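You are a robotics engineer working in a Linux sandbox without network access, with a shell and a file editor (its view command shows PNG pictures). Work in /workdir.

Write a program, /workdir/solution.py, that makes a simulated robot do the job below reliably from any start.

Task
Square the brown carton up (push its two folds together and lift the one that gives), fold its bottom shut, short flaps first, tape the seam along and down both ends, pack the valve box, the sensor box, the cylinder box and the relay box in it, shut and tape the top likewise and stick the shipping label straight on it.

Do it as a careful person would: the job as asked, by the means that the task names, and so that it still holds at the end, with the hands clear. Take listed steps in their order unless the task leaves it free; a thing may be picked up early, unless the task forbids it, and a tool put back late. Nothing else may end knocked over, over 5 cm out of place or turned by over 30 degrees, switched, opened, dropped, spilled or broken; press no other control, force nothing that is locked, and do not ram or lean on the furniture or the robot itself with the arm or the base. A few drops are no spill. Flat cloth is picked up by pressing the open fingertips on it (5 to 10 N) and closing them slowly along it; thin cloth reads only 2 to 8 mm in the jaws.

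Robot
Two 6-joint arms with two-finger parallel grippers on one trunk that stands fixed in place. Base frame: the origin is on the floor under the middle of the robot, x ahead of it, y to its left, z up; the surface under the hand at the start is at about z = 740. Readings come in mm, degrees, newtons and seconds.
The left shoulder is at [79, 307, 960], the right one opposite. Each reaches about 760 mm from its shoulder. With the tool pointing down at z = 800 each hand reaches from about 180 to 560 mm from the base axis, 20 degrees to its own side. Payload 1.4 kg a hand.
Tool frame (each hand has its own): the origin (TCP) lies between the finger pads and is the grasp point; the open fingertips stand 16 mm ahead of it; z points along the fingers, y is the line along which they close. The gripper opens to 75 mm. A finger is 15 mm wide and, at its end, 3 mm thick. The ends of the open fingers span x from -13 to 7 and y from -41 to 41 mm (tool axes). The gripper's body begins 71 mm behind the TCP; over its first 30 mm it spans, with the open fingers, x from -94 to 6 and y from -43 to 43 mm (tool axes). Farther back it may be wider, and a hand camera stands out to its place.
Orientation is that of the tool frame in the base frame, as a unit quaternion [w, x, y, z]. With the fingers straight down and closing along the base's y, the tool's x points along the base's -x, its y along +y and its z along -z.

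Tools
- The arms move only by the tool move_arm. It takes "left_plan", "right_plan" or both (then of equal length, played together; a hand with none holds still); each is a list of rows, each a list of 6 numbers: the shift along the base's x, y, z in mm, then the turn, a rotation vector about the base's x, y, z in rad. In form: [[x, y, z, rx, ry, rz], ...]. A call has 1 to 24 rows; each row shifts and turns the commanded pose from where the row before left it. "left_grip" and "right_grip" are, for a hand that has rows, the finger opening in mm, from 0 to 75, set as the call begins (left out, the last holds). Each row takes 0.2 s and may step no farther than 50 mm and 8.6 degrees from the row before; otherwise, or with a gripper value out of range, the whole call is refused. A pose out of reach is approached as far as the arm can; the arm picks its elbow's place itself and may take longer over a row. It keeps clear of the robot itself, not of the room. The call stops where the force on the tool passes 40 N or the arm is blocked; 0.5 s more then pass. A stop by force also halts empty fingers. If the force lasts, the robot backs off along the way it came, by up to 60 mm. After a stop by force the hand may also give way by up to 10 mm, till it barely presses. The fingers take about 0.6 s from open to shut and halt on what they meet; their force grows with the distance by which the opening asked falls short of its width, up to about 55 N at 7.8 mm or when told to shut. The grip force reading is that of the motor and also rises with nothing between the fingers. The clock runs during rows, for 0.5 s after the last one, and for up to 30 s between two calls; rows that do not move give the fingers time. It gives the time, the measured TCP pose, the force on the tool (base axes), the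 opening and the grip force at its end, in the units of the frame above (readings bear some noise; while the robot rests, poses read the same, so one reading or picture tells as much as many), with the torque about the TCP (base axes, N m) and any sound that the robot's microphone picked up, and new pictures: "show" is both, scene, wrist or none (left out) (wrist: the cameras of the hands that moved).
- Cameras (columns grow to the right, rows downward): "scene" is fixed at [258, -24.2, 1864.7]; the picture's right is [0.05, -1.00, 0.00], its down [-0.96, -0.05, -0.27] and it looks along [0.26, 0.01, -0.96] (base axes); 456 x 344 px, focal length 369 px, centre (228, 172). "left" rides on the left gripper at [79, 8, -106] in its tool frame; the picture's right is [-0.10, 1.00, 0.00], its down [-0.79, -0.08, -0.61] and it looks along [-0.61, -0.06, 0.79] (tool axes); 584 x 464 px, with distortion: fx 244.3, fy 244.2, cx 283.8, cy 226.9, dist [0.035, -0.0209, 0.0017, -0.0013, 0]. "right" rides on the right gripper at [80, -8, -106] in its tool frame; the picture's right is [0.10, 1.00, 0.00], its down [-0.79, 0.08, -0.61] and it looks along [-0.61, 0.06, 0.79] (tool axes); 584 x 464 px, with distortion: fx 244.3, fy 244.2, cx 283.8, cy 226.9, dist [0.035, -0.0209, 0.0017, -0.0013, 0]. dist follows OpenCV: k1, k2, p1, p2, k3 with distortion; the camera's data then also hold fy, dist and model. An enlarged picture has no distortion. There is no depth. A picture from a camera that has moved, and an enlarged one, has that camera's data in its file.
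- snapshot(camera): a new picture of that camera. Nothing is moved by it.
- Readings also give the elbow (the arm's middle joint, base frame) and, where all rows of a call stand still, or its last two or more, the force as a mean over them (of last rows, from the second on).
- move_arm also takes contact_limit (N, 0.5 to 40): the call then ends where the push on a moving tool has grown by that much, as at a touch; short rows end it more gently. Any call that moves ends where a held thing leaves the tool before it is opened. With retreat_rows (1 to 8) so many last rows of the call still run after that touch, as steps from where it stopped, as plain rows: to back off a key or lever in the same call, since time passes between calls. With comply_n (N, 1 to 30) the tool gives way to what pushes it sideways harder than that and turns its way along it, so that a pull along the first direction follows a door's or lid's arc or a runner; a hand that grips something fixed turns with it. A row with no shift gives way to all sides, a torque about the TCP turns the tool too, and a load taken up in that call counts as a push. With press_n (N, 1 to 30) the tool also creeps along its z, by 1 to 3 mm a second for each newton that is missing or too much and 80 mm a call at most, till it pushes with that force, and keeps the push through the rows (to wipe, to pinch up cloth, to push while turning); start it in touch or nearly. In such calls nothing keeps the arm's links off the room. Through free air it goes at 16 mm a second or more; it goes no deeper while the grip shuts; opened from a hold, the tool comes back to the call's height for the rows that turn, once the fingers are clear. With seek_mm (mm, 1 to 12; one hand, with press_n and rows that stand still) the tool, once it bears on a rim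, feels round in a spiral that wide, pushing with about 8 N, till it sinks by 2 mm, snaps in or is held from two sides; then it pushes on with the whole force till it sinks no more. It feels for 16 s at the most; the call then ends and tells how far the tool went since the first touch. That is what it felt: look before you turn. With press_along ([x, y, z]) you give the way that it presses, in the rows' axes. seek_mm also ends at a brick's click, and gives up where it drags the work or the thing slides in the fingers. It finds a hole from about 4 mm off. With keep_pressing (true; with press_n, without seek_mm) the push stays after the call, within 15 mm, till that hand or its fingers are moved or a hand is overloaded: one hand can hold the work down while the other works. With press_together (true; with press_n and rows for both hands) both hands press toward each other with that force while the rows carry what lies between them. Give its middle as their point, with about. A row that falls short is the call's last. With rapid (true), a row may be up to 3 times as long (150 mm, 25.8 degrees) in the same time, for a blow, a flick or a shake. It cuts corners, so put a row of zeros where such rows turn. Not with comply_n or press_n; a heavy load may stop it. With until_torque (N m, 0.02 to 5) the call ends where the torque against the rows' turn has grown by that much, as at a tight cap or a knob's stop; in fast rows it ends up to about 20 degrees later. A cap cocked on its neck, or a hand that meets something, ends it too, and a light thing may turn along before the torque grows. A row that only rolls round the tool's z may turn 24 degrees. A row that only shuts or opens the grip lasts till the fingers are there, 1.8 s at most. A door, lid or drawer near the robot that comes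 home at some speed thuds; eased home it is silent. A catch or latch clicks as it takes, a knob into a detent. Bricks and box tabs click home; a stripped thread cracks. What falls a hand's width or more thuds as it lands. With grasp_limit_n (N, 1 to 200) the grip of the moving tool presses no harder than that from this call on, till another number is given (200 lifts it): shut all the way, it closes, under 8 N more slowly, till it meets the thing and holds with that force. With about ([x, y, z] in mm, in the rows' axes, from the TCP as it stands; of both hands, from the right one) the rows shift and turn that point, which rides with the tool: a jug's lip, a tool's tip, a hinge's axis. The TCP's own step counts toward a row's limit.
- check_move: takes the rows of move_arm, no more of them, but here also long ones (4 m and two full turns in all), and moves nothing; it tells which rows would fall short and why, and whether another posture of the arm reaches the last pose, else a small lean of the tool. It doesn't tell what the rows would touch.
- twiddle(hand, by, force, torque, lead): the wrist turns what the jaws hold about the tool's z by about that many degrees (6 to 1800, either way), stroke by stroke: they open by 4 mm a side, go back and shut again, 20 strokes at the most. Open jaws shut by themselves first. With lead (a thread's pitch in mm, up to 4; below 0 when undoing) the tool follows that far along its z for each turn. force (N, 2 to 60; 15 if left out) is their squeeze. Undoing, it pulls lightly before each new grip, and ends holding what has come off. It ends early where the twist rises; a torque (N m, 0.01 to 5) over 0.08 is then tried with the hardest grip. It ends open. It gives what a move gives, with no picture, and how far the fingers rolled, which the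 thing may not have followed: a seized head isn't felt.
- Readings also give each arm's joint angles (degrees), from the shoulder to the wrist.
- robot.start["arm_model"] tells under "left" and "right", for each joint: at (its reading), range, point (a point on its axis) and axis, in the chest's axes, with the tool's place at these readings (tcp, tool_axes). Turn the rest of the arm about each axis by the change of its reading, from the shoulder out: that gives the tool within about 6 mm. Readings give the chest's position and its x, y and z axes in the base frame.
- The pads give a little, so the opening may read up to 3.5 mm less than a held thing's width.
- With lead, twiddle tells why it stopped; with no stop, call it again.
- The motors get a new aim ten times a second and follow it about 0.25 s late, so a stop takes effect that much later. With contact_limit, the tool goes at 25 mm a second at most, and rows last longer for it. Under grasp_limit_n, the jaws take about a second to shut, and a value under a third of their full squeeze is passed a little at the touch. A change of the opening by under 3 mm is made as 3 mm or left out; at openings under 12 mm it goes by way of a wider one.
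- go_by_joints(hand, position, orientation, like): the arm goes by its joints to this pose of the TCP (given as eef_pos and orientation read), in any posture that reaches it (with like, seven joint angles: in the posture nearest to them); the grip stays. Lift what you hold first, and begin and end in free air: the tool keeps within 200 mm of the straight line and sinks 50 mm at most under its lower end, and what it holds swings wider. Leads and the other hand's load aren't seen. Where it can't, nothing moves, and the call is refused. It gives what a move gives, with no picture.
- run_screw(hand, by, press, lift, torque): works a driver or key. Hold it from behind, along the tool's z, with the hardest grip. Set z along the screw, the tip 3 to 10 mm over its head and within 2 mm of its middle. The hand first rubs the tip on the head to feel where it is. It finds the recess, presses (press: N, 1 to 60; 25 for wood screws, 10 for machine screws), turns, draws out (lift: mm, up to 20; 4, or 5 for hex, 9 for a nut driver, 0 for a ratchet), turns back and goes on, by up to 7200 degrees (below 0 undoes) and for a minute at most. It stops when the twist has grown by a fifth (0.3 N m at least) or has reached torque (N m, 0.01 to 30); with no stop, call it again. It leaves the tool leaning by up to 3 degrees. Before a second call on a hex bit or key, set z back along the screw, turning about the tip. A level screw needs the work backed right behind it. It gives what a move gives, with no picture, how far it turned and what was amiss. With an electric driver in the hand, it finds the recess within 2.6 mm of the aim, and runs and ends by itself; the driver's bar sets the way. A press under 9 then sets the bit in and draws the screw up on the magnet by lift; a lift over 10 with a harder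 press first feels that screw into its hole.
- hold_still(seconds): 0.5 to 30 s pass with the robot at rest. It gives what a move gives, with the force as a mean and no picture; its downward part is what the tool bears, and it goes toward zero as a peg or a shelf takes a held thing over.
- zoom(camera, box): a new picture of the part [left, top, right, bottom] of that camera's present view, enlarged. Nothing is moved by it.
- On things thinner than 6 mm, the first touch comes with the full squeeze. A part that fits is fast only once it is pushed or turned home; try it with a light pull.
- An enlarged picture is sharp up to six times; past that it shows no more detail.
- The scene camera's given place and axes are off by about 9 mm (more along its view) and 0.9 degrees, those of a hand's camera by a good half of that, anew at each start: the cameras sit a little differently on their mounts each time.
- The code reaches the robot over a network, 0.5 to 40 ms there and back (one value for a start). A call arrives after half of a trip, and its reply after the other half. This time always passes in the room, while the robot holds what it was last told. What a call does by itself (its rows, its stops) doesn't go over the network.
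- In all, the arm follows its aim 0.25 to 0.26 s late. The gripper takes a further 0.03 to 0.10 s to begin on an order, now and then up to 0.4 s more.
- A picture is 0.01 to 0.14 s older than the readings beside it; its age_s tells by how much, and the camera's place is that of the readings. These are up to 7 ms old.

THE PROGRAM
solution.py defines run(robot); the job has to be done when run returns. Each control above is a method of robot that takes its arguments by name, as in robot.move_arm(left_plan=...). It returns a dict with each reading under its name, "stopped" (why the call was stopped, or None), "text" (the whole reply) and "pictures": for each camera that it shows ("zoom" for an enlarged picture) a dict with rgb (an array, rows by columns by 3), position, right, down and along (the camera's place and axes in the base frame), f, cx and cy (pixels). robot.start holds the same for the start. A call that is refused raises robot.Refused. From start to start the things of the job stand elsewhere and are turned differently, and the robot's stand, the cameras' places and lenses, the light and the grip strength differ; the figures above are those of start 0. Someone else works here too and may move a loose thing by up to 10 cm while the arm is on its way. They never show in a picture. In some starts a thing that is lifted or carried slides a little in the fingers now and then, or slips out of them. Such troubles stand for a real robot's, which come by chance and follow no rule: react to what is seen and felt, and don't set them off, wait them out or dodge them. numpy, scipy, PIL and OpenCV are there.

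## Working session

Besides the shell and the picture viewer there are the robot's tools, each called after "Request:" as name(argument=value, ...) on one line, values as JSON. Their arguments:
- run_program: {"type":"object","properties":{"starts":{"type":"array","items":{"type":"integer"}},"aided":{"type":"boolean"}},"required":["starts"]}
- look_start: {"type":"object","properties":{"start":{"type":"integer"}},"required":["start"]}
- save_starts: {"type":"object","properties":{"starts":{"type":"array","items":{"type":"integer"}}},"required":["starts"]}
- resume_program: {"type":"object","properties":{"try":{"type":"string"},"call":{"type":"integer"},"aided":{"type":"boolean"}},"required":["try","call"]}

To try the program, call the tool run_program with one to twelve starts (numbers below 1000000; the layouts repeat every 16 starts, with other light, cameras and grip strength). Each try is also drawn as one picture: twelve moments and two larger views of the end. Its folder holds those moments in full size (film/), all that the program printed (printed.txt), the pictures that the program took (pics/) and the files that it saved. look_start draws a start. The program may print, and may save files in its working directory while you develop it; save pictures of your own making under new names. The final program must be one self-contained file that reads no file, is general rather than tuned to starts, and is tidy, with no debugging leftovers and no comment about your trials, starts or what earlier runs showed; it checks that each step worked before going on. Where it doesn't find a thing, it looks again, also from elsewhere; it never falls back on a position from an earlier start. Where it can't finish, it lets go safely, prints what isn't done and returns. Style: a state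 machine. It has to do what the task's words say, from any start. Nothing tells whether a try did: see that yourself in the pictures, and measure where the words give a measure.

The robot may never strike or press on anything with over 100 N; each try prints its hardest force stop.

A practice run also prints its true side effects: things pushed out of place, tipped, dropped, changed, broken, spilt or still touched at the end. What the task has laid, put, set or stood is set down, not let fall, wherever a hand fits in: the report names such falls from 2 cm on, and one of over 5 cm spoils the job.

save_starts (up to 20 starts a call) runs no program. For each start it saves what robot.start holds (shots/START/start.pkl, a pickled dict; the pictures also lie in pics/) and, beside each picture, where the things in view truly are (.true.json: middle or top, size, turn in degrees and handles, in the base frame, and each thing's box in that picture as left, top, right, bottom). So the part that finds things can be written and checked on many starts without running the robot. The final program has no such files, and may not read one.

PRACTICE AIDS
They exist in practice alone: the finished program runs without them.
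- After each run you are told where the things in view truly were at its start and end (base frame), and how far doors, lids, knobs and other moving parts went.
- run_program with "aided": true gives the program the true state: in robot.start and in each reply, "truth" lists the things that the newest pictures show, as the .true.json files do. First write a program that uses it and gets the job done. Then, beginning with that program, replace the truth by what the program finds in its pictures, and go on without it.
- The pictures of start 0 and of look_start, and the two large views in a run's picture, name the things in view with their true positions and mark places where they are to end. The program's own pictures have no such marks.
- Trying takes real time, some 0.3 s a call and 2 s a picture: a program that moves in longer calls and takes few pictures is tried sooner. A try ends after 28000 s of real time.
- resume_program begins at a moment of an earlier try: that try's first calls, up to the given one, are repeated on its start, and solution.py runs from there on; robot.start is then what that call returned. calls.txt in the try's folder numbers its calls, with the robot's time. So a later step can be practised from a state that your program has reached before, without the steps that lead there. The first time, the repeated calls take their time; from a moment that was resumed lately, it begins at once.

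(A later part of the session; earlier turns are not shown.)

```bash
cd /workdir && ls && ls runs | tail -20 && cat src/a_geometry.py src/b_arms.py
```

```text
__pycache__
carton.py
dev.py
exp1.py
k0.py
kin.py
lay.py
laymap.py
layouts.pkl
log.txt
mont.py
mot.py
old
pics
plan.py
rect.py
runs
s1.py
shape.py
shots
show.sh
solution.py
src
start0
t.py
v
xdev.py
044_start5
045_start1
045_start10
045_start5
045_start8
046_start5
047_start5
048_start5
049_start0
049_start10
049_start11
049_start12
049_start13
049_start15
049_start3
049_start4
049_start6
049_start7
049_start8
049_start9
import itertools
from typing import NamedTuple

import cv2
import numpy as np
from scipy.spatial.transform import Rotation

# ---------------------------------------------------------------- geometry (mm, base frame)

rad, deg, norm = np.radians, np.degrees, np.linalg.norm
ZERO = np.zeros(3)
AHEAD, LEFTWARD, UP = np.eye(3)
TABLE = 740.0


class Trouble(Exception):
    """A step did not work."""


def require(condition, complaint):
    if not condition:
        raise Trouble(complaint)


def vec(*a):
    return np.array(a, float)


def unit(v):
    return np.asarray(v, float) / norm(v)


def level(v):
    return unit(vec(v[0], v[1], 0))


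def cross(a, b):
    return vec(a[1] * b[2] - a[2] * b[1], a[2] * b[0] - a[0] * b[2], a[0] * b[1] - a[1] * b[0])


def wrap(angle, period=2 * np.pi):
    return (angle + period / 2) % period - period / 2


def heading(v):
    return np.arctan2(v[1], v[0])


def toward(a, b, degrees):
    """The direction a, turned by that many degrees toward b, which stands square to it."""
    return np.cos(rad(degrees)) * a + np.sin(rad(degrees)) * b


def rot(turn):
    return cv2.Rodrigues(np.asarray(turn, float))[0]


def rx(a):
    c, s = np.cos(a), np.sin(a)
    return np.array([[1, 0, 0], [0, c, -s], [0, s, c]])


def ry(a):
    c, s = np.cos(a), np.sin(a)
    return np.array([[c, 0, s], [0, 1, 0], [-s, 0, c]])


def rz(a):
    c, s = np.cos(a), np.sin(a)
    return np.array([[c, -s, 0], [s, c, 0], [0, 0, 1]])


def pose(p=ZERO, R=None):
    T = np.eye(4)
    T[:3, 3] = p
    if R is not None:
        T[:3, :3] = R
    return T


def frame(p, z, x=None, y=None):
    """The pose at p with that z, and its x (or y) as near as can be to the one given."""
    z = unit(z)
    x = cross(y, z) if x is None else x
    x = unit(x - z * (x @ z))
    return pose(p, np.column_stack([x, cross(z, x), z]))


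def inv(T):
    return pose(-T[:3, :3].T @ T[:3, 3], T[:3, :3].T)


def apply(T, p):
    return np.asarray(p, float) @ T[:3, :3].T + T[:3, 3]


def shifted(T, d):
    return pose(T[:3, 3] + d, T[:3, :3])


def turned(T, turn, about):
    return pose(about, rot(turn)) @ pose(-about) @ T


def turn_between(A, B):
    return Rotation.from_matrix(B[:3, :3] @ A[:3, :3].T).as_rotvec()


def blend(A, B, t):
    return pose(A[:3, 3] + t * (B[:3, 3] - A[:3, 3]), rot(t * turn_between(A, B)) @ A[:3, :3])


def span(A, B, mm, degrees):
    """How many steps of that size lie between two poses."""
    return max(norm(B[:3, 3] - A[:3, 3]) / mm, deg(norm(turn_between(A, B))) / degrees)


def fractions(steps):
    n = max(1, int(np.ceil(steps)))
    return np.arange(1, n + 1) / n
from a_geometry import *
# ---------------------------------------------------------------- the arms

SIDE = {"left": 1.0, "right": -1.0}
OTHER = {"left": "right", "right": "left"}
Q_LOW = rad([-148, -88, 2, -88, 2, -118])
Q_HIGH = rad([173, 118, 175, 88, 178, 118])
UPPER, FORE, FORE_BEND, WRIST = 264.0, np.hypot(245, 60), np.arctan2(60, 245), 74.0
TCP_OFFSET = vec(44, 0, 166.3)
TOOL_AT_ZERO = ry(np.pi / 2)
TIP = vec(0, 0, 16)
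STIFFNESS = vec(80, 80, 80, 10, 10, 10)  # N m per rad
FRICTION_LAG = rad([0.2, 0.75, 0.65, 0.62, 0.44, 0.4])


def chain(hand, q):
    """Elbow, two wrist points and the tool pose for six joint angles."""
    s = SIDE[hand]
    R = rz(-s * q[0])
    shoulder = vec(60, 300 * s, 960) + 20 * R[:, 0]
    R = R @ ry(q[1])
    elbow = shoulder + UPPER * R[:, 2]
    R = R @ ry(q[2] - np.pi / 2)
    wrist = elbow + R @ vec(245, 0, 60)
    R = R @ ry(q[3])
    knuckle = wrist + WRIST * R[:, 0]
    R = R @ rz(s * (q[4] - np.pi / 2)) @ rx(-s * q[5]) @ TOOL_AT_ZERO
    return elbow, wrist, knuckle, pose(knuckle + R @ TCP_OFFSET, R)


def fk(hand, q):
    return chain(hand, q)[-1]


def ik(hand, T):
    """Joint angles for a tool pose, and their distance (rad) from the nearest limit; below 0 is out of reach."""
    s = SIDE[hand]
    w = T[:3, 3] - T[:3, :3] @ TCP_OFFSET - vec(60, 300 * s, 960)
    swing = heading(w)
    M = rz(-swing) @ T[:3, :3] @ TOOL_AT_ZERO.T
    pitch = wrap(np.arctan2(-M[2, 0], M[0, 0]) - np.pi / 2) + np.pi / 2
    yaw = np.arcsin(min(1, max(-1, M[1, 0])))
    roll = np.arctan2(-M[1, 2], M[1, 1])
    r = np.hypot(w[0], w[1]) - 20 - WRIST * np.cos(pitch)
    z = w[2] + WRIST * np.sin(pitch)
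    c = (r * r + z * z - UPPER ** 2 - FORE ** 2) / (2 * UPPER * FORE)
    bend = np.arccos(min(1, max(-1, c)))
    lean = np.arctan2(r, z) - np.arctan2(FORE * np.sin(bend), UPPER + FORE * np.cos(bend))
    elbow = bend + FORE_BEND
    q = vec(-s * swing, lean, elbow, pitch - lean - elbow + np.pi / 2, np.pi / 2 + s * yaw, -s * roll)
    return q, min((q - Q_LOW).min(), (Q_HIGH - q).min(), 0.5 * (bend - 0.25) if c < 1 else 0.875 - c)


def jacobian(hand, q, point):
    """Motion (mm per rad of each joint) of a point given in the tool frame."""
    s = SIDE[hand]
    elbow, wrist, knuckle, T = chain(hand, q)
    base, R = vec(60, 300 * s, 960), rz(-s * q[0])
    axes = [-s * UP, R[:, 1], R[:, 1], R[:, 1], s * cross(knuckle - wrist, R[:, 1]) / WRIST, -s * T[:3, 2]]
    return np.cross(axes, apply(T, point) - [base, base + 20 * R[:, 0], elbow, wrist, knuckle, knuckle]).T


def fingertips(p, z, x=None, y=None):
    """The tool pose that has the fingertips at p."""
    return frame(p, z, x, y) @ pose(-TIP)


class Push(NamedTuple):
    """A tool pose, with the force that a point of the tool is to exert there."""
    pose: np.ndarray
    force: np.ndarray = ZERO
    at: np.ndarray = TIP


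def as_push(goal):
    return goal if isinstance(goal, Push) else Push(goal)


class Arms:
    """Drives the soft arms, allowing for their joints' offsets, give and friction."""

    def __init__(self, robot):
        self.robot = robot
        self.offset = {h: np.zeros(6) for h in SIDE}
        self.lead = {h: np.zeros(6) for h in SIDE}
        self.trim = {h: np.zeros(6) for h in SIDE}
        self.weight = {h: (0.0, ZERO) for h in SIDE}
        self.reply = robot.start
        self.sent, self.goal = {}, {}
        for hand in SIDE:
            self.start_afresh(hand)

    def reading(self, hand):
        w, x, y, z = self.reply[hand + "_orientation"]
        return pose(self.reply[hand + "_eef_pos"], Rotation.from_quat([x, y, z, w]).as_matrix())

    def angles(self, hand):
        return rad(np.delete(self.reply[hand + "_joint angles"], 2))

    def q(self, hand):
        return self.angles(hand) + self.offset[hand]

    def now(self, hand):
        return fk(hand, self.q(hand))

    def tip(self, hand):
        return apply(self.now(hand), TIP)

    def opening(self, hand):
        return self.reply[hand + "_opening"]

    def aim(self, hand):
        return self.goal[hand].pose

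    def start_afresh(self, hand):
        self.sent[hand], self.goal[hand] = self.reading(hand), Push(self.now(hand))

    def give(self, hand, q, force, at):
        """How far the joints give under that force."""
        return jacobian(hand, q, at).T @ force / 1000 / STIFFNESS

    def allowance(self, hand, q):
        newtons, at = self.weight[hand]
        return self.give(hand, q, newtons * UP, at) + self.lead[hand] + self.trim[hand] - self.offset[hand]

    def exerted(self, hand, at=TIP):
        """The force that this point of the tool exerts, from how far the joints have given."""
        q = self.q(hand)
        given = ik(hand, self.sent[hand])[0] - self.allowance(hand, q) - q
        return np.linalg.lstsq(np.array([self.give(hand, q, e, at) / FRICTION_LAG for e in np.eye(3)]).T, given / FRICTION_LAG, rcond=None)[0]

    def command(self, hand, goal):
        """The pose to ask for, so that the tool gets to the goal."""
        q, margin = ik(hand, goal.pose)
        before, margin_before = ik(hand, self.aim(hand))
        require(margin > min(margin_before, 0) - 0.05, f"the {hand} arm cannot reach")
        self.lead[hand] = np.clip(self.lead[hand] + 8 * (q - before), -FRICTION_LAG, FRICTION_LAG)
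        self.goal[hand] = goal
        q = np.clip(q + self.give(hand, q, goal.force, goal.at) + self.allowance(hand, q), Q_LOW, Q_HIGH)
        q[2] = max(q[2], FORE_BEND + 0.2)
        return fk(hand, q)

    def play(self, paths, grip=None, rapid=False, **options):
        """Plays goals, a row for each, both hands in step."""
        limit = (90, 24) if rapid else (49, 8.4)
        rows = {h: [] for h in paths}
        sent, kept = dict(self.sent), (dict(self.goal), dict(self.lead))
        try:
            for k in range(max(map(len, paths.values()))):
                asked = {h: self.command(h, as_push(path[min(k, len(path) - 1)])) for h, path in paths.items()}
                n = len(fractions(max(span(sent[h], asked[h], *limit) for h in paths)))
                for h, T in asked.items():
                    rows[h] += [(np.r_[T[:3, 3] - sent[h][:3, 3], turn_between(sent[h], T)] / n).tolist()] * n
                sent.update(asked)
        except Trouble:
            self.goal, self.lead = kept
            raise
        self.sent = sent
        options.update({h + "_grip": float(opening) for h, opening in (grip or {}).items()}, **({"rapid": True} if rapid else {}))
        self.heard = ""
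        for first in range(0, max(map(len, rows.values())), 24):
            self.reply = self.robot.move_arm(**{h + "_plan": r[first:first + 24] for h, r in rows.items()}, **options)
            text = self.reply["text"]
            self.heard += "".join(line for line in text.splitlines() if line.startswith("heard"))
            if self.reply["stopped"] or "out of reach" in text:
                for hand in paths:
                    self.start_afresh(hand)
                raise Trouble(f"the arm was stopped ({self.reply['stopped'] or 'out of reach'})")

    def move(self, goals, mm=30, degrees=6, **options):
        """Moves straight through the goals, by about that much a row."""
        goals = {h: [as_push(g) for g in (way if isinstance(way, list) else [way])] for h, way in goals.items()}
        paths = {h: [self.goal[h]] for h in goals}
        for k in range(max(map(len, goals.values()))):
            legs = {h: (paths[h][-1], way[min(k, len(way) - 1)]) for h, way in goals.items()}
            steps = max(max(span(a.pose, b.pose, mm, degrees), norm(b.force - a.force) / 5) for a, b in legs.values())
            for h, (a, b) in legs.items():
                at = b.at if b.force.any() else a.at
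                paths[h] += [Push(blend(a.pose, b.pose, t), a.force + t * (b.force - a.force), at) for t in fractions(steps)]
        self.play({h: path[1:] for h, path in paths.items()}, **options)

    def grip(self, hand, opening, newtons=200):
        self.play({hand: [self.goal[hand]]}, {hand: opening}, grasp_limit_n=newtons)
        return self.opening(hand)

    def settle(self, *hands, within=2.5):
        """Takes out what the hands, in free air, still fall short of their goals."""
        hands = [h for h in hands if span(self.now(h), self.aim(h), within, within / 2) > 1]
        for h in hands:
            self.trim[h] = self.trim[h] + np.clip(ik(h, self.aim(h))[0] - self.q(h), -0.03, 0.03)
        if hands:
            self.play({h: [self.goal[h]] for h in hands})
```

```bash
cd /workdir && cat src/c_room.py src/d_things.py
```

```text
from b_arms import *
# ---------------------------------------------------------------- keeping clear of things

# The hand as balls (x, y, z, radius) in the tool frame.
FINGER = np.array([[2, 1, 12, 4], [-7, 1, 12, 4], [0, 1, -5, 6], [-20, 1, -5, 6], [-3, 4, -26, 9], [-38, 4, -28, 9]]
                  + [[x, 7, -56, 14] for x in (-8, -45, -80)], float)
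PALM = np.array([[x, y, -80, 15] for x in (-8, -44, -80) for y in (-29, 29)]
                + [[-44, 0, -105, 30], [-44, 0, -135, 30], [-44, 0, -166, 33],
                   [12, 0, -124, 8], [32, 0, -124, 8], [54, 0, -124, 8], [86, 0, -121, 19]], float)
SWEEP = vec(450, 450, 400, 250, 180, 120)  # mm that the hand moves per rad of each joint


def arm_balls(hand, q, opening):
    """The arm as balls; those of the fingers come first."""
    elbow, wrist, knuckle, T = chain(hand, q)
    finger = FINGER + vec(0, opening / 2, 0, 0)
    balls = np.vstack([finger, finger * vec(1, -1, 1, 1), PALM])
    balls[:, :3] = apply(T, balls[:, :3])
    motor = knuckle + 68 * cross(knuckle - wrist, rz(-SIDE[hand] * q[0])[:, 1]) / WRIST
    links = [[*motor, 38], [*wrist, 38], [*elbow, 48]]
    links += [[*(wrist + t * (elbow - wrist)), 32 + 14 * t] for t in (0.2, 0.4, 0.6, 0.8)]
    return np.vstack([balls, links])


def ball_gap(a, b):
    return (norm(a[:, None, :3] - b[None, :, :3], axis=2) - a[:, None, 3] - b[None, :, 3]).min()


def block_gaps(poses, halves, balls):
    """The distance of each ball (columns) from each block (rows)."""
    d = np.abs((balls[None, :, :3] - poses[:, None, :3, 3]) @ poses[:, :3, :3]) - halves[:, None]
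    return norm(np.maximum(d, 0), axis=2) + np.minimum(d.max(2), 0) - balls[:, 3]


class Room:
    """Blocks (name, pose, half sizes) to keep clear of; the fingers may touch those named in touch."""

    def __init__(self, blocks, touch=(), ignore=()):
        self.names, poses, halves = zip(*(b for b in blocks if not b[0].startswith(ignore)))
        self.poses, self.halves = np.array(poses), np.array(halves)
        self.touched = [k for k, name in enumerate(self.names) if name.startswith(touch)]

    def gap(self, balls):
        gaps = block_gaps(self.poses, self.halves, balls)
        gaps[self.touched, :2 * len(FINGER)] = np.inf
        return gaps.min()


class Mover:
    """Chooses and drives paths that are in reach and clear of the room and of the other arm."""

    def __init__(self, arms, blocks):
        self.arms, self.blocks = arms, blocks
        self.held = {}
        self.dice = np.random.default_rng(0)

    def balls(self, hand, q=None, opening=None):
        q = self.arms.q(hand) if q is None else q
        balls = arm_balls(hand, q, self.arms.opening(hand) if opening is None else opening)
        if hand not in self.held:
            return balls
        load = self.held[hand]
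        return np.vstack([balls, np.column_stack([apply(fk(hand, q), load[:, :3]), load[:, 3]])])

    def slack(self, paths, room, opening=0.0, rest=(), enough=-np.inf):
        """The least room (mm) along paths of goals; a degree short of a joint's limit counts as 2 mm."""
        least, joints = np.inf, {h: [] for h in paths}
        for hand, path in paths.items():
            for goal in path:
                q, margin = ik(hand, as_push(goal).pose)
                joints[hand].append(q)
                least = min(least, 2 * deg(margin) - (30 if margin < 0 else 0))
                if least < enough:
                    return least
        for k in range(max(map(len, paths.values()))):
            both = [self.balls(h, qs[min(k, len(qs) - 1)], opening) for h, qs in joints.items()]
            least = min(least, *map(room.gap, both))
            if len(both) + len(rest) == 2:
                least = min(least, ball_gap(*both, *rest) - 10)
            if least < enough:
                break
        return least

    def best(self, options, make, plenty=20.0, need=0.0, opening=0.0, beside=None, **room):
        """Of (cost, ...) options, the one whose paths, from make, have the most room less its cost; None if none has enough."""
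        room, rest = Room(self.blocks(), **room), [self.balls(beside)] if beside else []
        top, chosen = -np.inf, None
        for cost, *option in sorted(options, key=lambda o: o[0]):
            if plenty - cost <= top:
                break
            slack = self.slack(make(*option), room, opening, rest, max(top + cost, need))
            if slack >= need and min(slack, plenty) - cost > top:
                top, chosen = min(slack, plenty) - cost, option
        return chosen

    def choose(self, what, options, make, **checks):
        chosen = self.best(options, make, **checks)
        require(chosen is not None, f"no clear way to {what}")
        return chosen

    def route(self, goals, room, openings):
        """Joint waypoints (hands by joints) that take these hands to their goals together, or None."""
        hands = list(goals)
        rest = [self.balls(h) for h in SIDE if h not in goals]
        first = np.array([ik(h, self.arms.aim(h))[0] for h in hands])
        last = np.array([ik(h, goals[h])[0] for h in hands])

        def room_at(qs):
            both = [self.balls(h, q, openings[h]) for h, q in zip(hands, qs)]
            return np.array([*map(room.gap, both), ball_gap(*both, *rest) - 10]), np.array([b[0, :3] for b in both])

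        ends = [room_at(first), room_at(last)]

        def clear(a, b):
            for t in self.dice.permutation(fractions(np.abs((b - a) * SWEEP).sum(1).max() / 25 + 1)):
                gaps, tips = room_at(a + t * (b - a))
                wanted = 25.0
                for end_gaps, end_tips in ends:
                    away = norm(tips - end_tips, axis=1)
                    wanted = np.minimum(wanted, end_gaps - 3 + 0.15 * np.r_[away, away.min()])
                if (gaps < wanted).any():
                    return False
            return True

        def near(qs, spread):
            found = []
            for hand, q in zip(hands, qs):
                T = fk(hand, q)
                shift = self.dice.normal(0, spread / 2, 3) + self.dice.uniform(0, spread) * UP - self.dice.uniform(0, spread) * T[:3, 2]
                found.append(ik(hand, shifted(T, shift))[0] + self.dice.normal(0, spread / 500, 6) * vec(0, 0, 0, 1, 1, 1))
            return np.clip(found, Q_LOW + vec(0.1, 0.1, 0.5, 0.1, 0.15, 0.1), Q_HIGH - 0.15)

        if clear(first, last):
            return [first, last]
        for spread in (50, 100, 160, 240, 320)[:5 if rest else 2]:
            ways = [[first, near(first + t * (last - first), spread), last] for t in self.dice.uniform(0, 1, 25)]
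            ways += [[first, near(first, spread), near(last, spread), last] for _ in range(45 if rest else 10)]
            for way in sorted(ways, key=lambda w: norm(np.diff(w, axis=0) * SWEEP, axis=2).sum()):
                if all(clear(a, b) for a, b in zip(way, way[1:])):
                    return way
        return None

    def travel(self, goals, grip=None, ignore=()):
        """Takes the hands through free air to their goals: together if that is clear, else in turn."""
        grip = {h: opening for h, opening in (grip or {}).items() if h in goals}
        require(all(ik(h, T)[1] > -0.02 for h, T in goals.items()), "a hand's goal is out of reach")
        room = Room(self.blocks(), ignore=ignore)
        openings = {h: max(self.arms.opening(h), grip.get(h, 0)) for h in goals}
        for hands in dict.fromkeys([tuple(goals), *((h,) for h in goals)]):
            way = self.route({h: goals[h] for h in hands}, room, openings)
            if way is not None:
                self.drive(hands, way, {h: grip[h] for h in hands if h in grip})
                if len(hands) < len(goals):
                    self.travel({h: T for h, T in goals.items() if h not in hands}, grip, ignore)
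                return
        raise Trouble("no clear route for the arm")

    def drive(self, hands, way, grip):
        loaded = any(h in self.held for h in hands)
        pace = (40, 7.5) if loaded else (60, 15)
        paths = {h: [] for h in hands}
        for a, b in zip(way, way[1:]):
            marks = [[fk(h, q) for h, q in zip(hands, a + t * (b - a))] for t in np.linspace(0, 1, 5)]
            steps = sum(max(span(A, B, *pace) for A, B in zip(u, v)) for u, v in zip(marks, marks[1:]))
            for t in fractions(steps + 0.7):
                for h, q in zip(hands, a + (t - 0.1 * np.sin(2 * np.pi * t)) * (b - a)):
                    paths[h].append(fk(h, q))
        for h in hands:
            self.arms.trim[h] = np.zeros(6)
        self.arms.play(paths, grip, rapid=not loaded)
from c_room import *
# ---------------------------------------------------------------- the things

HALF_LENGTH, HALF_WIDTH, HALF_HEIGHT, BOARD, FLAP = 110.0, 75.0, 52.4, 3.4, 76.2
HINGE = {"left": 47.2, "right": 47.2, "front": 50.6, "back": 50.6}
TOP, BOTTOM = 1, -1
FLAPS = list(itertools.product(HINGE, (TOP, BOTTOM)))
BOXES = {"valve box": ("blue", 85, 45, 36), "cylinder box": ("white", 125, 34, 32),
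         "sensor box": ("yellow", 80, 36, 28), "relay box": ("green", 50, 40, 34)}
ROLLER, ROLLER_RADIUS = vec(141, -50, 0), 12.5
LABEL = vec(52, 32, 0.2)


class Part(NamedTuple):
    """A block, or a drum round its z."""
    name: str
    colour: str
    pose: np.ndarray
    half: np.ndarray
    drum: bool = False


class Thing:
    """What is known of a thing: its pose, and the angles of its moving parts."""
    name = ""

    def __init__(self, T=None):
        self.T, self.angles = T, np.zeros(0)

    @property
    def p(self):
        return self.T[:3, 3]

    @property
    def yaw(self):
        return heading(self.T[:3, 0])

    def parts(self):
        raise NotImplementedError

    def blocks(self, T=None):
        return [(f"{self.name} {part.name}", (self.T if T is None else T) @ part.pose, part.half) for part in self.parts()]

    def balls(self):
        found = []
        for part in self.parts():
            radius = max(part.half.min(), 12)
            rows = [np.linspace(-1, 1, len(fractions(h / radius - 0.2))) * max(h - radius, 0) for h in part.half]
            found += [[*apply(part.pose, p), 1.15 * radius] for p in itertools.product(*rows)]
        return np.array(found)


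class Carton(Thing):
    """x runs to the left wall, y to the back wall, z to the top; the angles are the walls' and then the flaps'."""
    name = "carton"

    def __init__(self, T=None):
        super().__init__(T)
        self.angles = rad([2.0] + [0.0] * len(FLAPS))

    @property
    def squareness(self):
        return deg(self.angles[0])

    @property
    def quarters(self):
        """How it is rolled: 0 upright, 1 on its front wall, 2 bottom up, 3 on its back wall."""
        return round(np.arctan2(self.T[2, 1], self.T[2, 2]) / (np.pi / 2)) % 4

    def flap(self, wall, end):
        return deg(self.angles[1 + FLAPS.index((wall, end))])

    def set_flaps(self, walls, end, degrees):
        self.angles[[1 + FLAPS.index((wall, end)) for wall in walls]] = rad(degrees)

    def parts(self):
        c, s = np.cos(self.angles[0]), np.sin(self.angles[0])
        walls = {"left": (HALF_LENGTH * AHEAD, vec(s, c, 0), HALF_WIDTH), "right": (-HALF_LENGTH * AHEAD, vec(-s, -c, 0), HALF_WIDTH),
                 "front": (HALF_WIDTH * vec(c, -s, 0), -LEFTWARD, HALF_LENGTH), "back": (HALF_WIDTH * vec(-c, s, 0), LEFTWARD, HALF_LENGTH)}
        parts = []
        for wall, (middle, out, half) in walls.items():
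            plate = pose(middle + out * BOARD / 2, np.column_stack([cross(UP, out), UP, out]))
            parts.append(Part(f"{wall} wall", "brown", plate, vec(half, HINGE[wall], BOARD / 2)))
            for end in (TOP, BOTTOM):
                R = rx(-end * rad(self.flap(wall, end)))
                swung = pose(end * (HINGE[wall] * LEFTWARD + FLAP / 2 * R[:, 1]), R)
                parts.append(Part(f"{wall} flap {end}", "brown", plate @ swung, vec(half - 3, FLAP / 2, BOARD / 2)))
        return parts

    def resting(self, xy, yaw, quarters, lift=0.0):
        """Its pose there, so rolled, with its lowest edge that far over the table."""
        roll = quarters * np.pi / 2
        depth = max(HALF_HEIGHT * np.cos(roll), -(HINGE["front"] + FLAP) * np.cos(roll))
        depth += (HALF_WIDTH * np.sin(self.angles[0]) + BOARD) * abs(np.sin(roll))
        return pose(vec(xy[0], xy[1], TABLE + depth + lift), rz(yaw) @ rx(roll))

    def lid(self):
        """The work frame in the middle of its upper end."""
        return pose(self.p + HALF_HEIGHT * UP, rz(self.yaw))

    def fold(self):
        """The work frame on the table under its left fold, while it lies on its front wall."""
        p = self.p + (HALF_LENGTH + HALF_WIDTH * np.cos(self.angles[0])) * self.T[:3, 0]
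        return pose(vec(p[0], p[1], TABLE), rz(self.yaw))


class Box(Thing):
    squeeze, weight = 25, 0.9

    def __init__(self, name, T=None):
        super().__init__(T)
        self.name, self.colour, self.half = name, BOXES[name][0], vec(*BOXES[name][1:]) / 2

    @property
    def width(self):
        return 2 * self.half[1]

    def parts(self):
        return [Part("", self.colour, pose(), self.half)]

    def holds(self):
        """Where the TCP may take it, each with a cost."""
        z = max(self.half[2] - 7, 25 - self.half[2])
        return [(abs(x), vec(x, 0, z)) for x in (0, -20, 20) if abs(x) < self.half[0] - 15]


class Gun(Thing):
    """x runs from the handle to the roller; it lies with z up."""
    name, squeeze, weight, width = "tape gun", 200, 4.2, 24.0

    def parts(self):
        return [Part("roll", "orange", pose(vec(37, 9.5, 0)), vec(53, 53, 24), True),
                Part("hub", "red", pose(vec(37, 9.5, 1)), vec(36, 36, 25), True),
                Part("handle", "red", pose(vec(-90.5, -17, 0)), vec(62.5, 12, 16)),
                Part("roller", "dark", pose(ROLLER), vec(ROLLER_RADIUS, ROLLER_RADIUS, 26), True),
                Part("blade", "", pose(vec(112, -28, 0)), vec(20, 9, 27))]

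    def holds(self):
        return [(0, vec(-64, -17, -6)), (8, vec(-85, -17, -6))]


class Feeder(Thing):
    """x runs from the label's free end to the back."""
    name = "label feeder"

    def parts(self):
        return [Part("", "dark", pose(), vec(59, 60, 37.4))]


class Label(Thing):
    name = "label"

    def parts(self):
        return [Part("", "white", pose(), LABEL)]


class World:
    """The things, the table's near and left edges and the foot of the card at its back."""

    def __init__(self):
        self.carton, self.gun, self.feeder, self.label = Carton(), Gun(), Feeder(), Label()
        self.boxes = [Box(name) for name in BOXES]
        self.near, self.left, self.card = 0.0, 0.0, None
        self.carried = []

    def things(self):
        return [t for t in (self.carton, self.gun, self.feeder, self.label, *self.boxes) if t.T is not None]

    def blocks(self):
        blocks = [("table", pose(vec(700, 0, TABLE - 100)), vec(520, 1500, 100)), ("chest", pose(vec(0, 0, 680)), vec(155, 450, 200))]
        if self.card is not None:
            blocks.append(("board", self.card @ pose(R=ry(rad(15))) @ pose(vec(50, 0, 200)), vec(50, 240, 200)))
        return blocks + [block for thing in self.things() if thing not in self.carried for block in thing.blocks()]
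```

```bash
cd /workdir && cat src/e_strokes.py
```

```text
from d_things import *
# ---------------------------------------------------------------- strokes
# They are given in a work frame: x along the carton to its left end, y toward the robot, z up.

ALONG, NEAR = AHEAD, LEFTWARD
END = HALF_LENGTH + BOARD


def placed(W, ways):
    return {h: [Push(W @ g.pose, W[:3, :3] @ g.force, g.at) for g in map(as_push, way)] for h, way in ways.items()}


def choices(*axes):
    """Every mix of the axes' values, led by a cost that grows with the place of each value in its axis."""
    return [(4.0 * sum(k for k, _ in mix), *(value for _, value in mix)) for mix in itertools.product(*map(enumerate, axes))]


def pointing(lean, azimuth):
    """The direction that leans from straight down toward that azimuth."""
    return toward(-UP, toward(ALONG, NEAR, azimuth), lean)


def touching(p, into, z, x, newtons=0.0):
    """The shut fingertips pressing at p on a face."""
    R = frame(ZERO, z, x)[:3, :3]
    bulge = 8.5 * abs(R[:, 0] @ into) + 3 * abs(R[:, 1] @ into)
    return Push(pose(p - bulge * into, R) @ pose(vec(1.5, 0, 0) - TIP), newtons * into)


def on_fold(hand, p, lean, away, force=ZERO):
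    """The foremost corner of the shut fingertips at p, facing the other hand."""
    inward = -SIDE[hand] * ALONG
    corner = vec(7, -3 * SIDE[hand], 16)
    T = frame(p, rx(-rad(away)) @ toward(-UP, inward, lean), x=rx(-rad(away)) @ (NEAR + 0.2 * inward))
    return Push(T @ pose(-corner), force, corner)


def squaring(degrees, newtons, aways):
    """Both hands on the folds, with the short walls raised so far."""
    left = vec(0, 0, BOARD)
    right = left - 2 * HALF_LENGTH * ALONG + 2 * HALF_WIDTH * toward(-ALONG, UP, degrees)
    force = newtons * unit(left - right)
    over = np.interp(degrees, (45, 105), (0, 1))
    return {"left": on_fold("left", left + 5 * over * UP, 38 + 20 * over, aways[0], -force[0] * ALONG - 5 * (1 - over) * UP),
            "right": on_fold("right", right, np.interp(degrees, (10, 80), (15, 45)), aways[1], force - 2 * over * UP)}


def in_step(moments):
    return {hand: [moment[hand] for moment in moments] for hand in moments[0]}


def on_flap(out, half, hinge, degrees, radius, newtons, z, x):
    """The shut fingertips on the outside of a flap that is folded in so far."""
    face = toward(out, UP, degrees)
    p = (half + BOARD / 2) * out + (hinge - HALF_HEIGHT) * UP + radius * toward(UP, -out, degrees) + BOARD / 2 * face
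    return touching(p, -face, z, x, newtons)


def short_flap_strokes(lean, azimuth, away):
    def moment(degrees, newtons):
        steeper = lean - 0.14 * max(degrees, 0)
        aims = {"left": (pointing(steeper, azimuth), -toward(ALONG, NEAR, azimuth)), "right": (pointing(steeper - 5, 0) - away * NEAR, NEAR)}
        return {h: on_flap(SIDE[h] * ALONG, HALF_LENGTH, HINGE[h], degrees, 50, newtons, *aims[h]) for h in SIDE}
    return in_step([moment(*m) for m in ((-32, 0), (0, 0), (20, 3), (45, 4), (70, 4), (90, 4), (110, 4.5), (125, 4.5), (90, 0), (55, 0), (20, 0))])


def crease_stroke(wall, lean, across):
    """Down over a folded short flap and its wall with open jaws, then out to the wall."""
    out = SIDE[wall] * ALONG
    return {"right": [fingertips(s * out + across * NEAR + z * UP, pointing(lean, -90), x=NEAR) for s, z in ((100, 45), (100, 0), (103, -42), (109, -42))]}


def long_flap_strokes(lean, azimuth, roll):
    def moment(degrees, newtons):
        aims = {"left": (pointing(52, azimuth), ALONG), "right": (pointing(lean, -70), toward(ALONG, NEAR, roll))}
        return {h: on_flap(-SIDE[h] * NEAR, HALF_WIDTH, HINGE["front"], degrees, 62, newtons, *aims[h]) for h in SIDE}
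    return in_step([moment(*m) for m in ((-26, 0), (0, 0), (15, 7), (30, 8), (50, 8), (70, 8), (90, 8), (60, 0), (20, 0))])


def holding_stroke(lean):
    """The left hand's open fingers shut both long flaps and hold them."""
    return {"left": [touching(vec(62, 0, z), -UP, pointing(lean, 180), ALONG, newtons) for z, newtons in ((72, 0), (32, 6), (0, 16))]}


def steadying_stroke(across, lean, azimuth):
    """The left hand bears on the far flap, beside the gun."""
    z = pointing(lean, azimuth)
    return {"left": [touching(vec(62, across, height), -UP, z, -UP, newtons) for height, newtons in ((30, 0), (0, 0), (0, 16))]}


def gun_at(grasp, s, z, slope, along=0.0, up=0.0):
    """The roller over the seam at (s, z), the handle raised by slope, pushing with (along, up); grasp is the gun in the tool frame."""
    gun = frame(vec(s, 0, z), NEAR, x=-toward(ALONG, UP, slope)) @ pose(-ROLLER)
    return Push(gun @ inv(grasp), vec(along, 0, up), apply(grasp, ROLLER))


def gun_stroke(grasp, moments):
    return {"right": [gun_at(grasp, *moment) for moment in moments]}


BY_WALL = END + ROLLER_RADIUS
UP_AND_OVER = [(-BY_WALL - 25, -58, 95), (-BY_WALL, -58, 95, 5, 0), (-BY_WALL, -14, 95, 5, 0), (-BY_WALL, 0, 93, 2.5, 1),
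               (-END - 6, 15, 90, 0, 0), (-END + 6, ROLLER_RADIUS, 90, 1, -7), (-14, ROLLER_RADIUS, 85, 0, -7)]
LEAN_FORWARD = [(0, ROLLER_RADIUS, 36, 0, -7)]
ON_TO_THE_END = [(98, ROLLER_RADIUS, 36, 0, -7)]
DOWN_THE_END = [(END + 2, 9, 36, 0, -6), (BY_WALL - 3, 0, 36, -1.5, -3), (BY_WALL, -14, 36, -4, -2), (BY_WALL, -30, 36, -5, -1), (BY_WALL, -66, 36, -5, 0)]
CUT = [(BY_WALL + 4, -64, 36), (BY_WALL + 4, -84, 48), (BY_WALL + 3, -84, 60, -3, 0)]


def end_press(hand, lean, slope, roll):
    """A hand at the middle of an end wall, seen from the carton's middle; roll is 1 for the camera toward the wall."""
    inward = -SIDE[hand] * ALONG
    corner = vec(7 if roll > 0 else -11, 0, 16)
    return frame(-END * inward, toward(inward, toward(-NEAR, -UP, slope), lean), x=roll * inward) @ pose(-corner)
```

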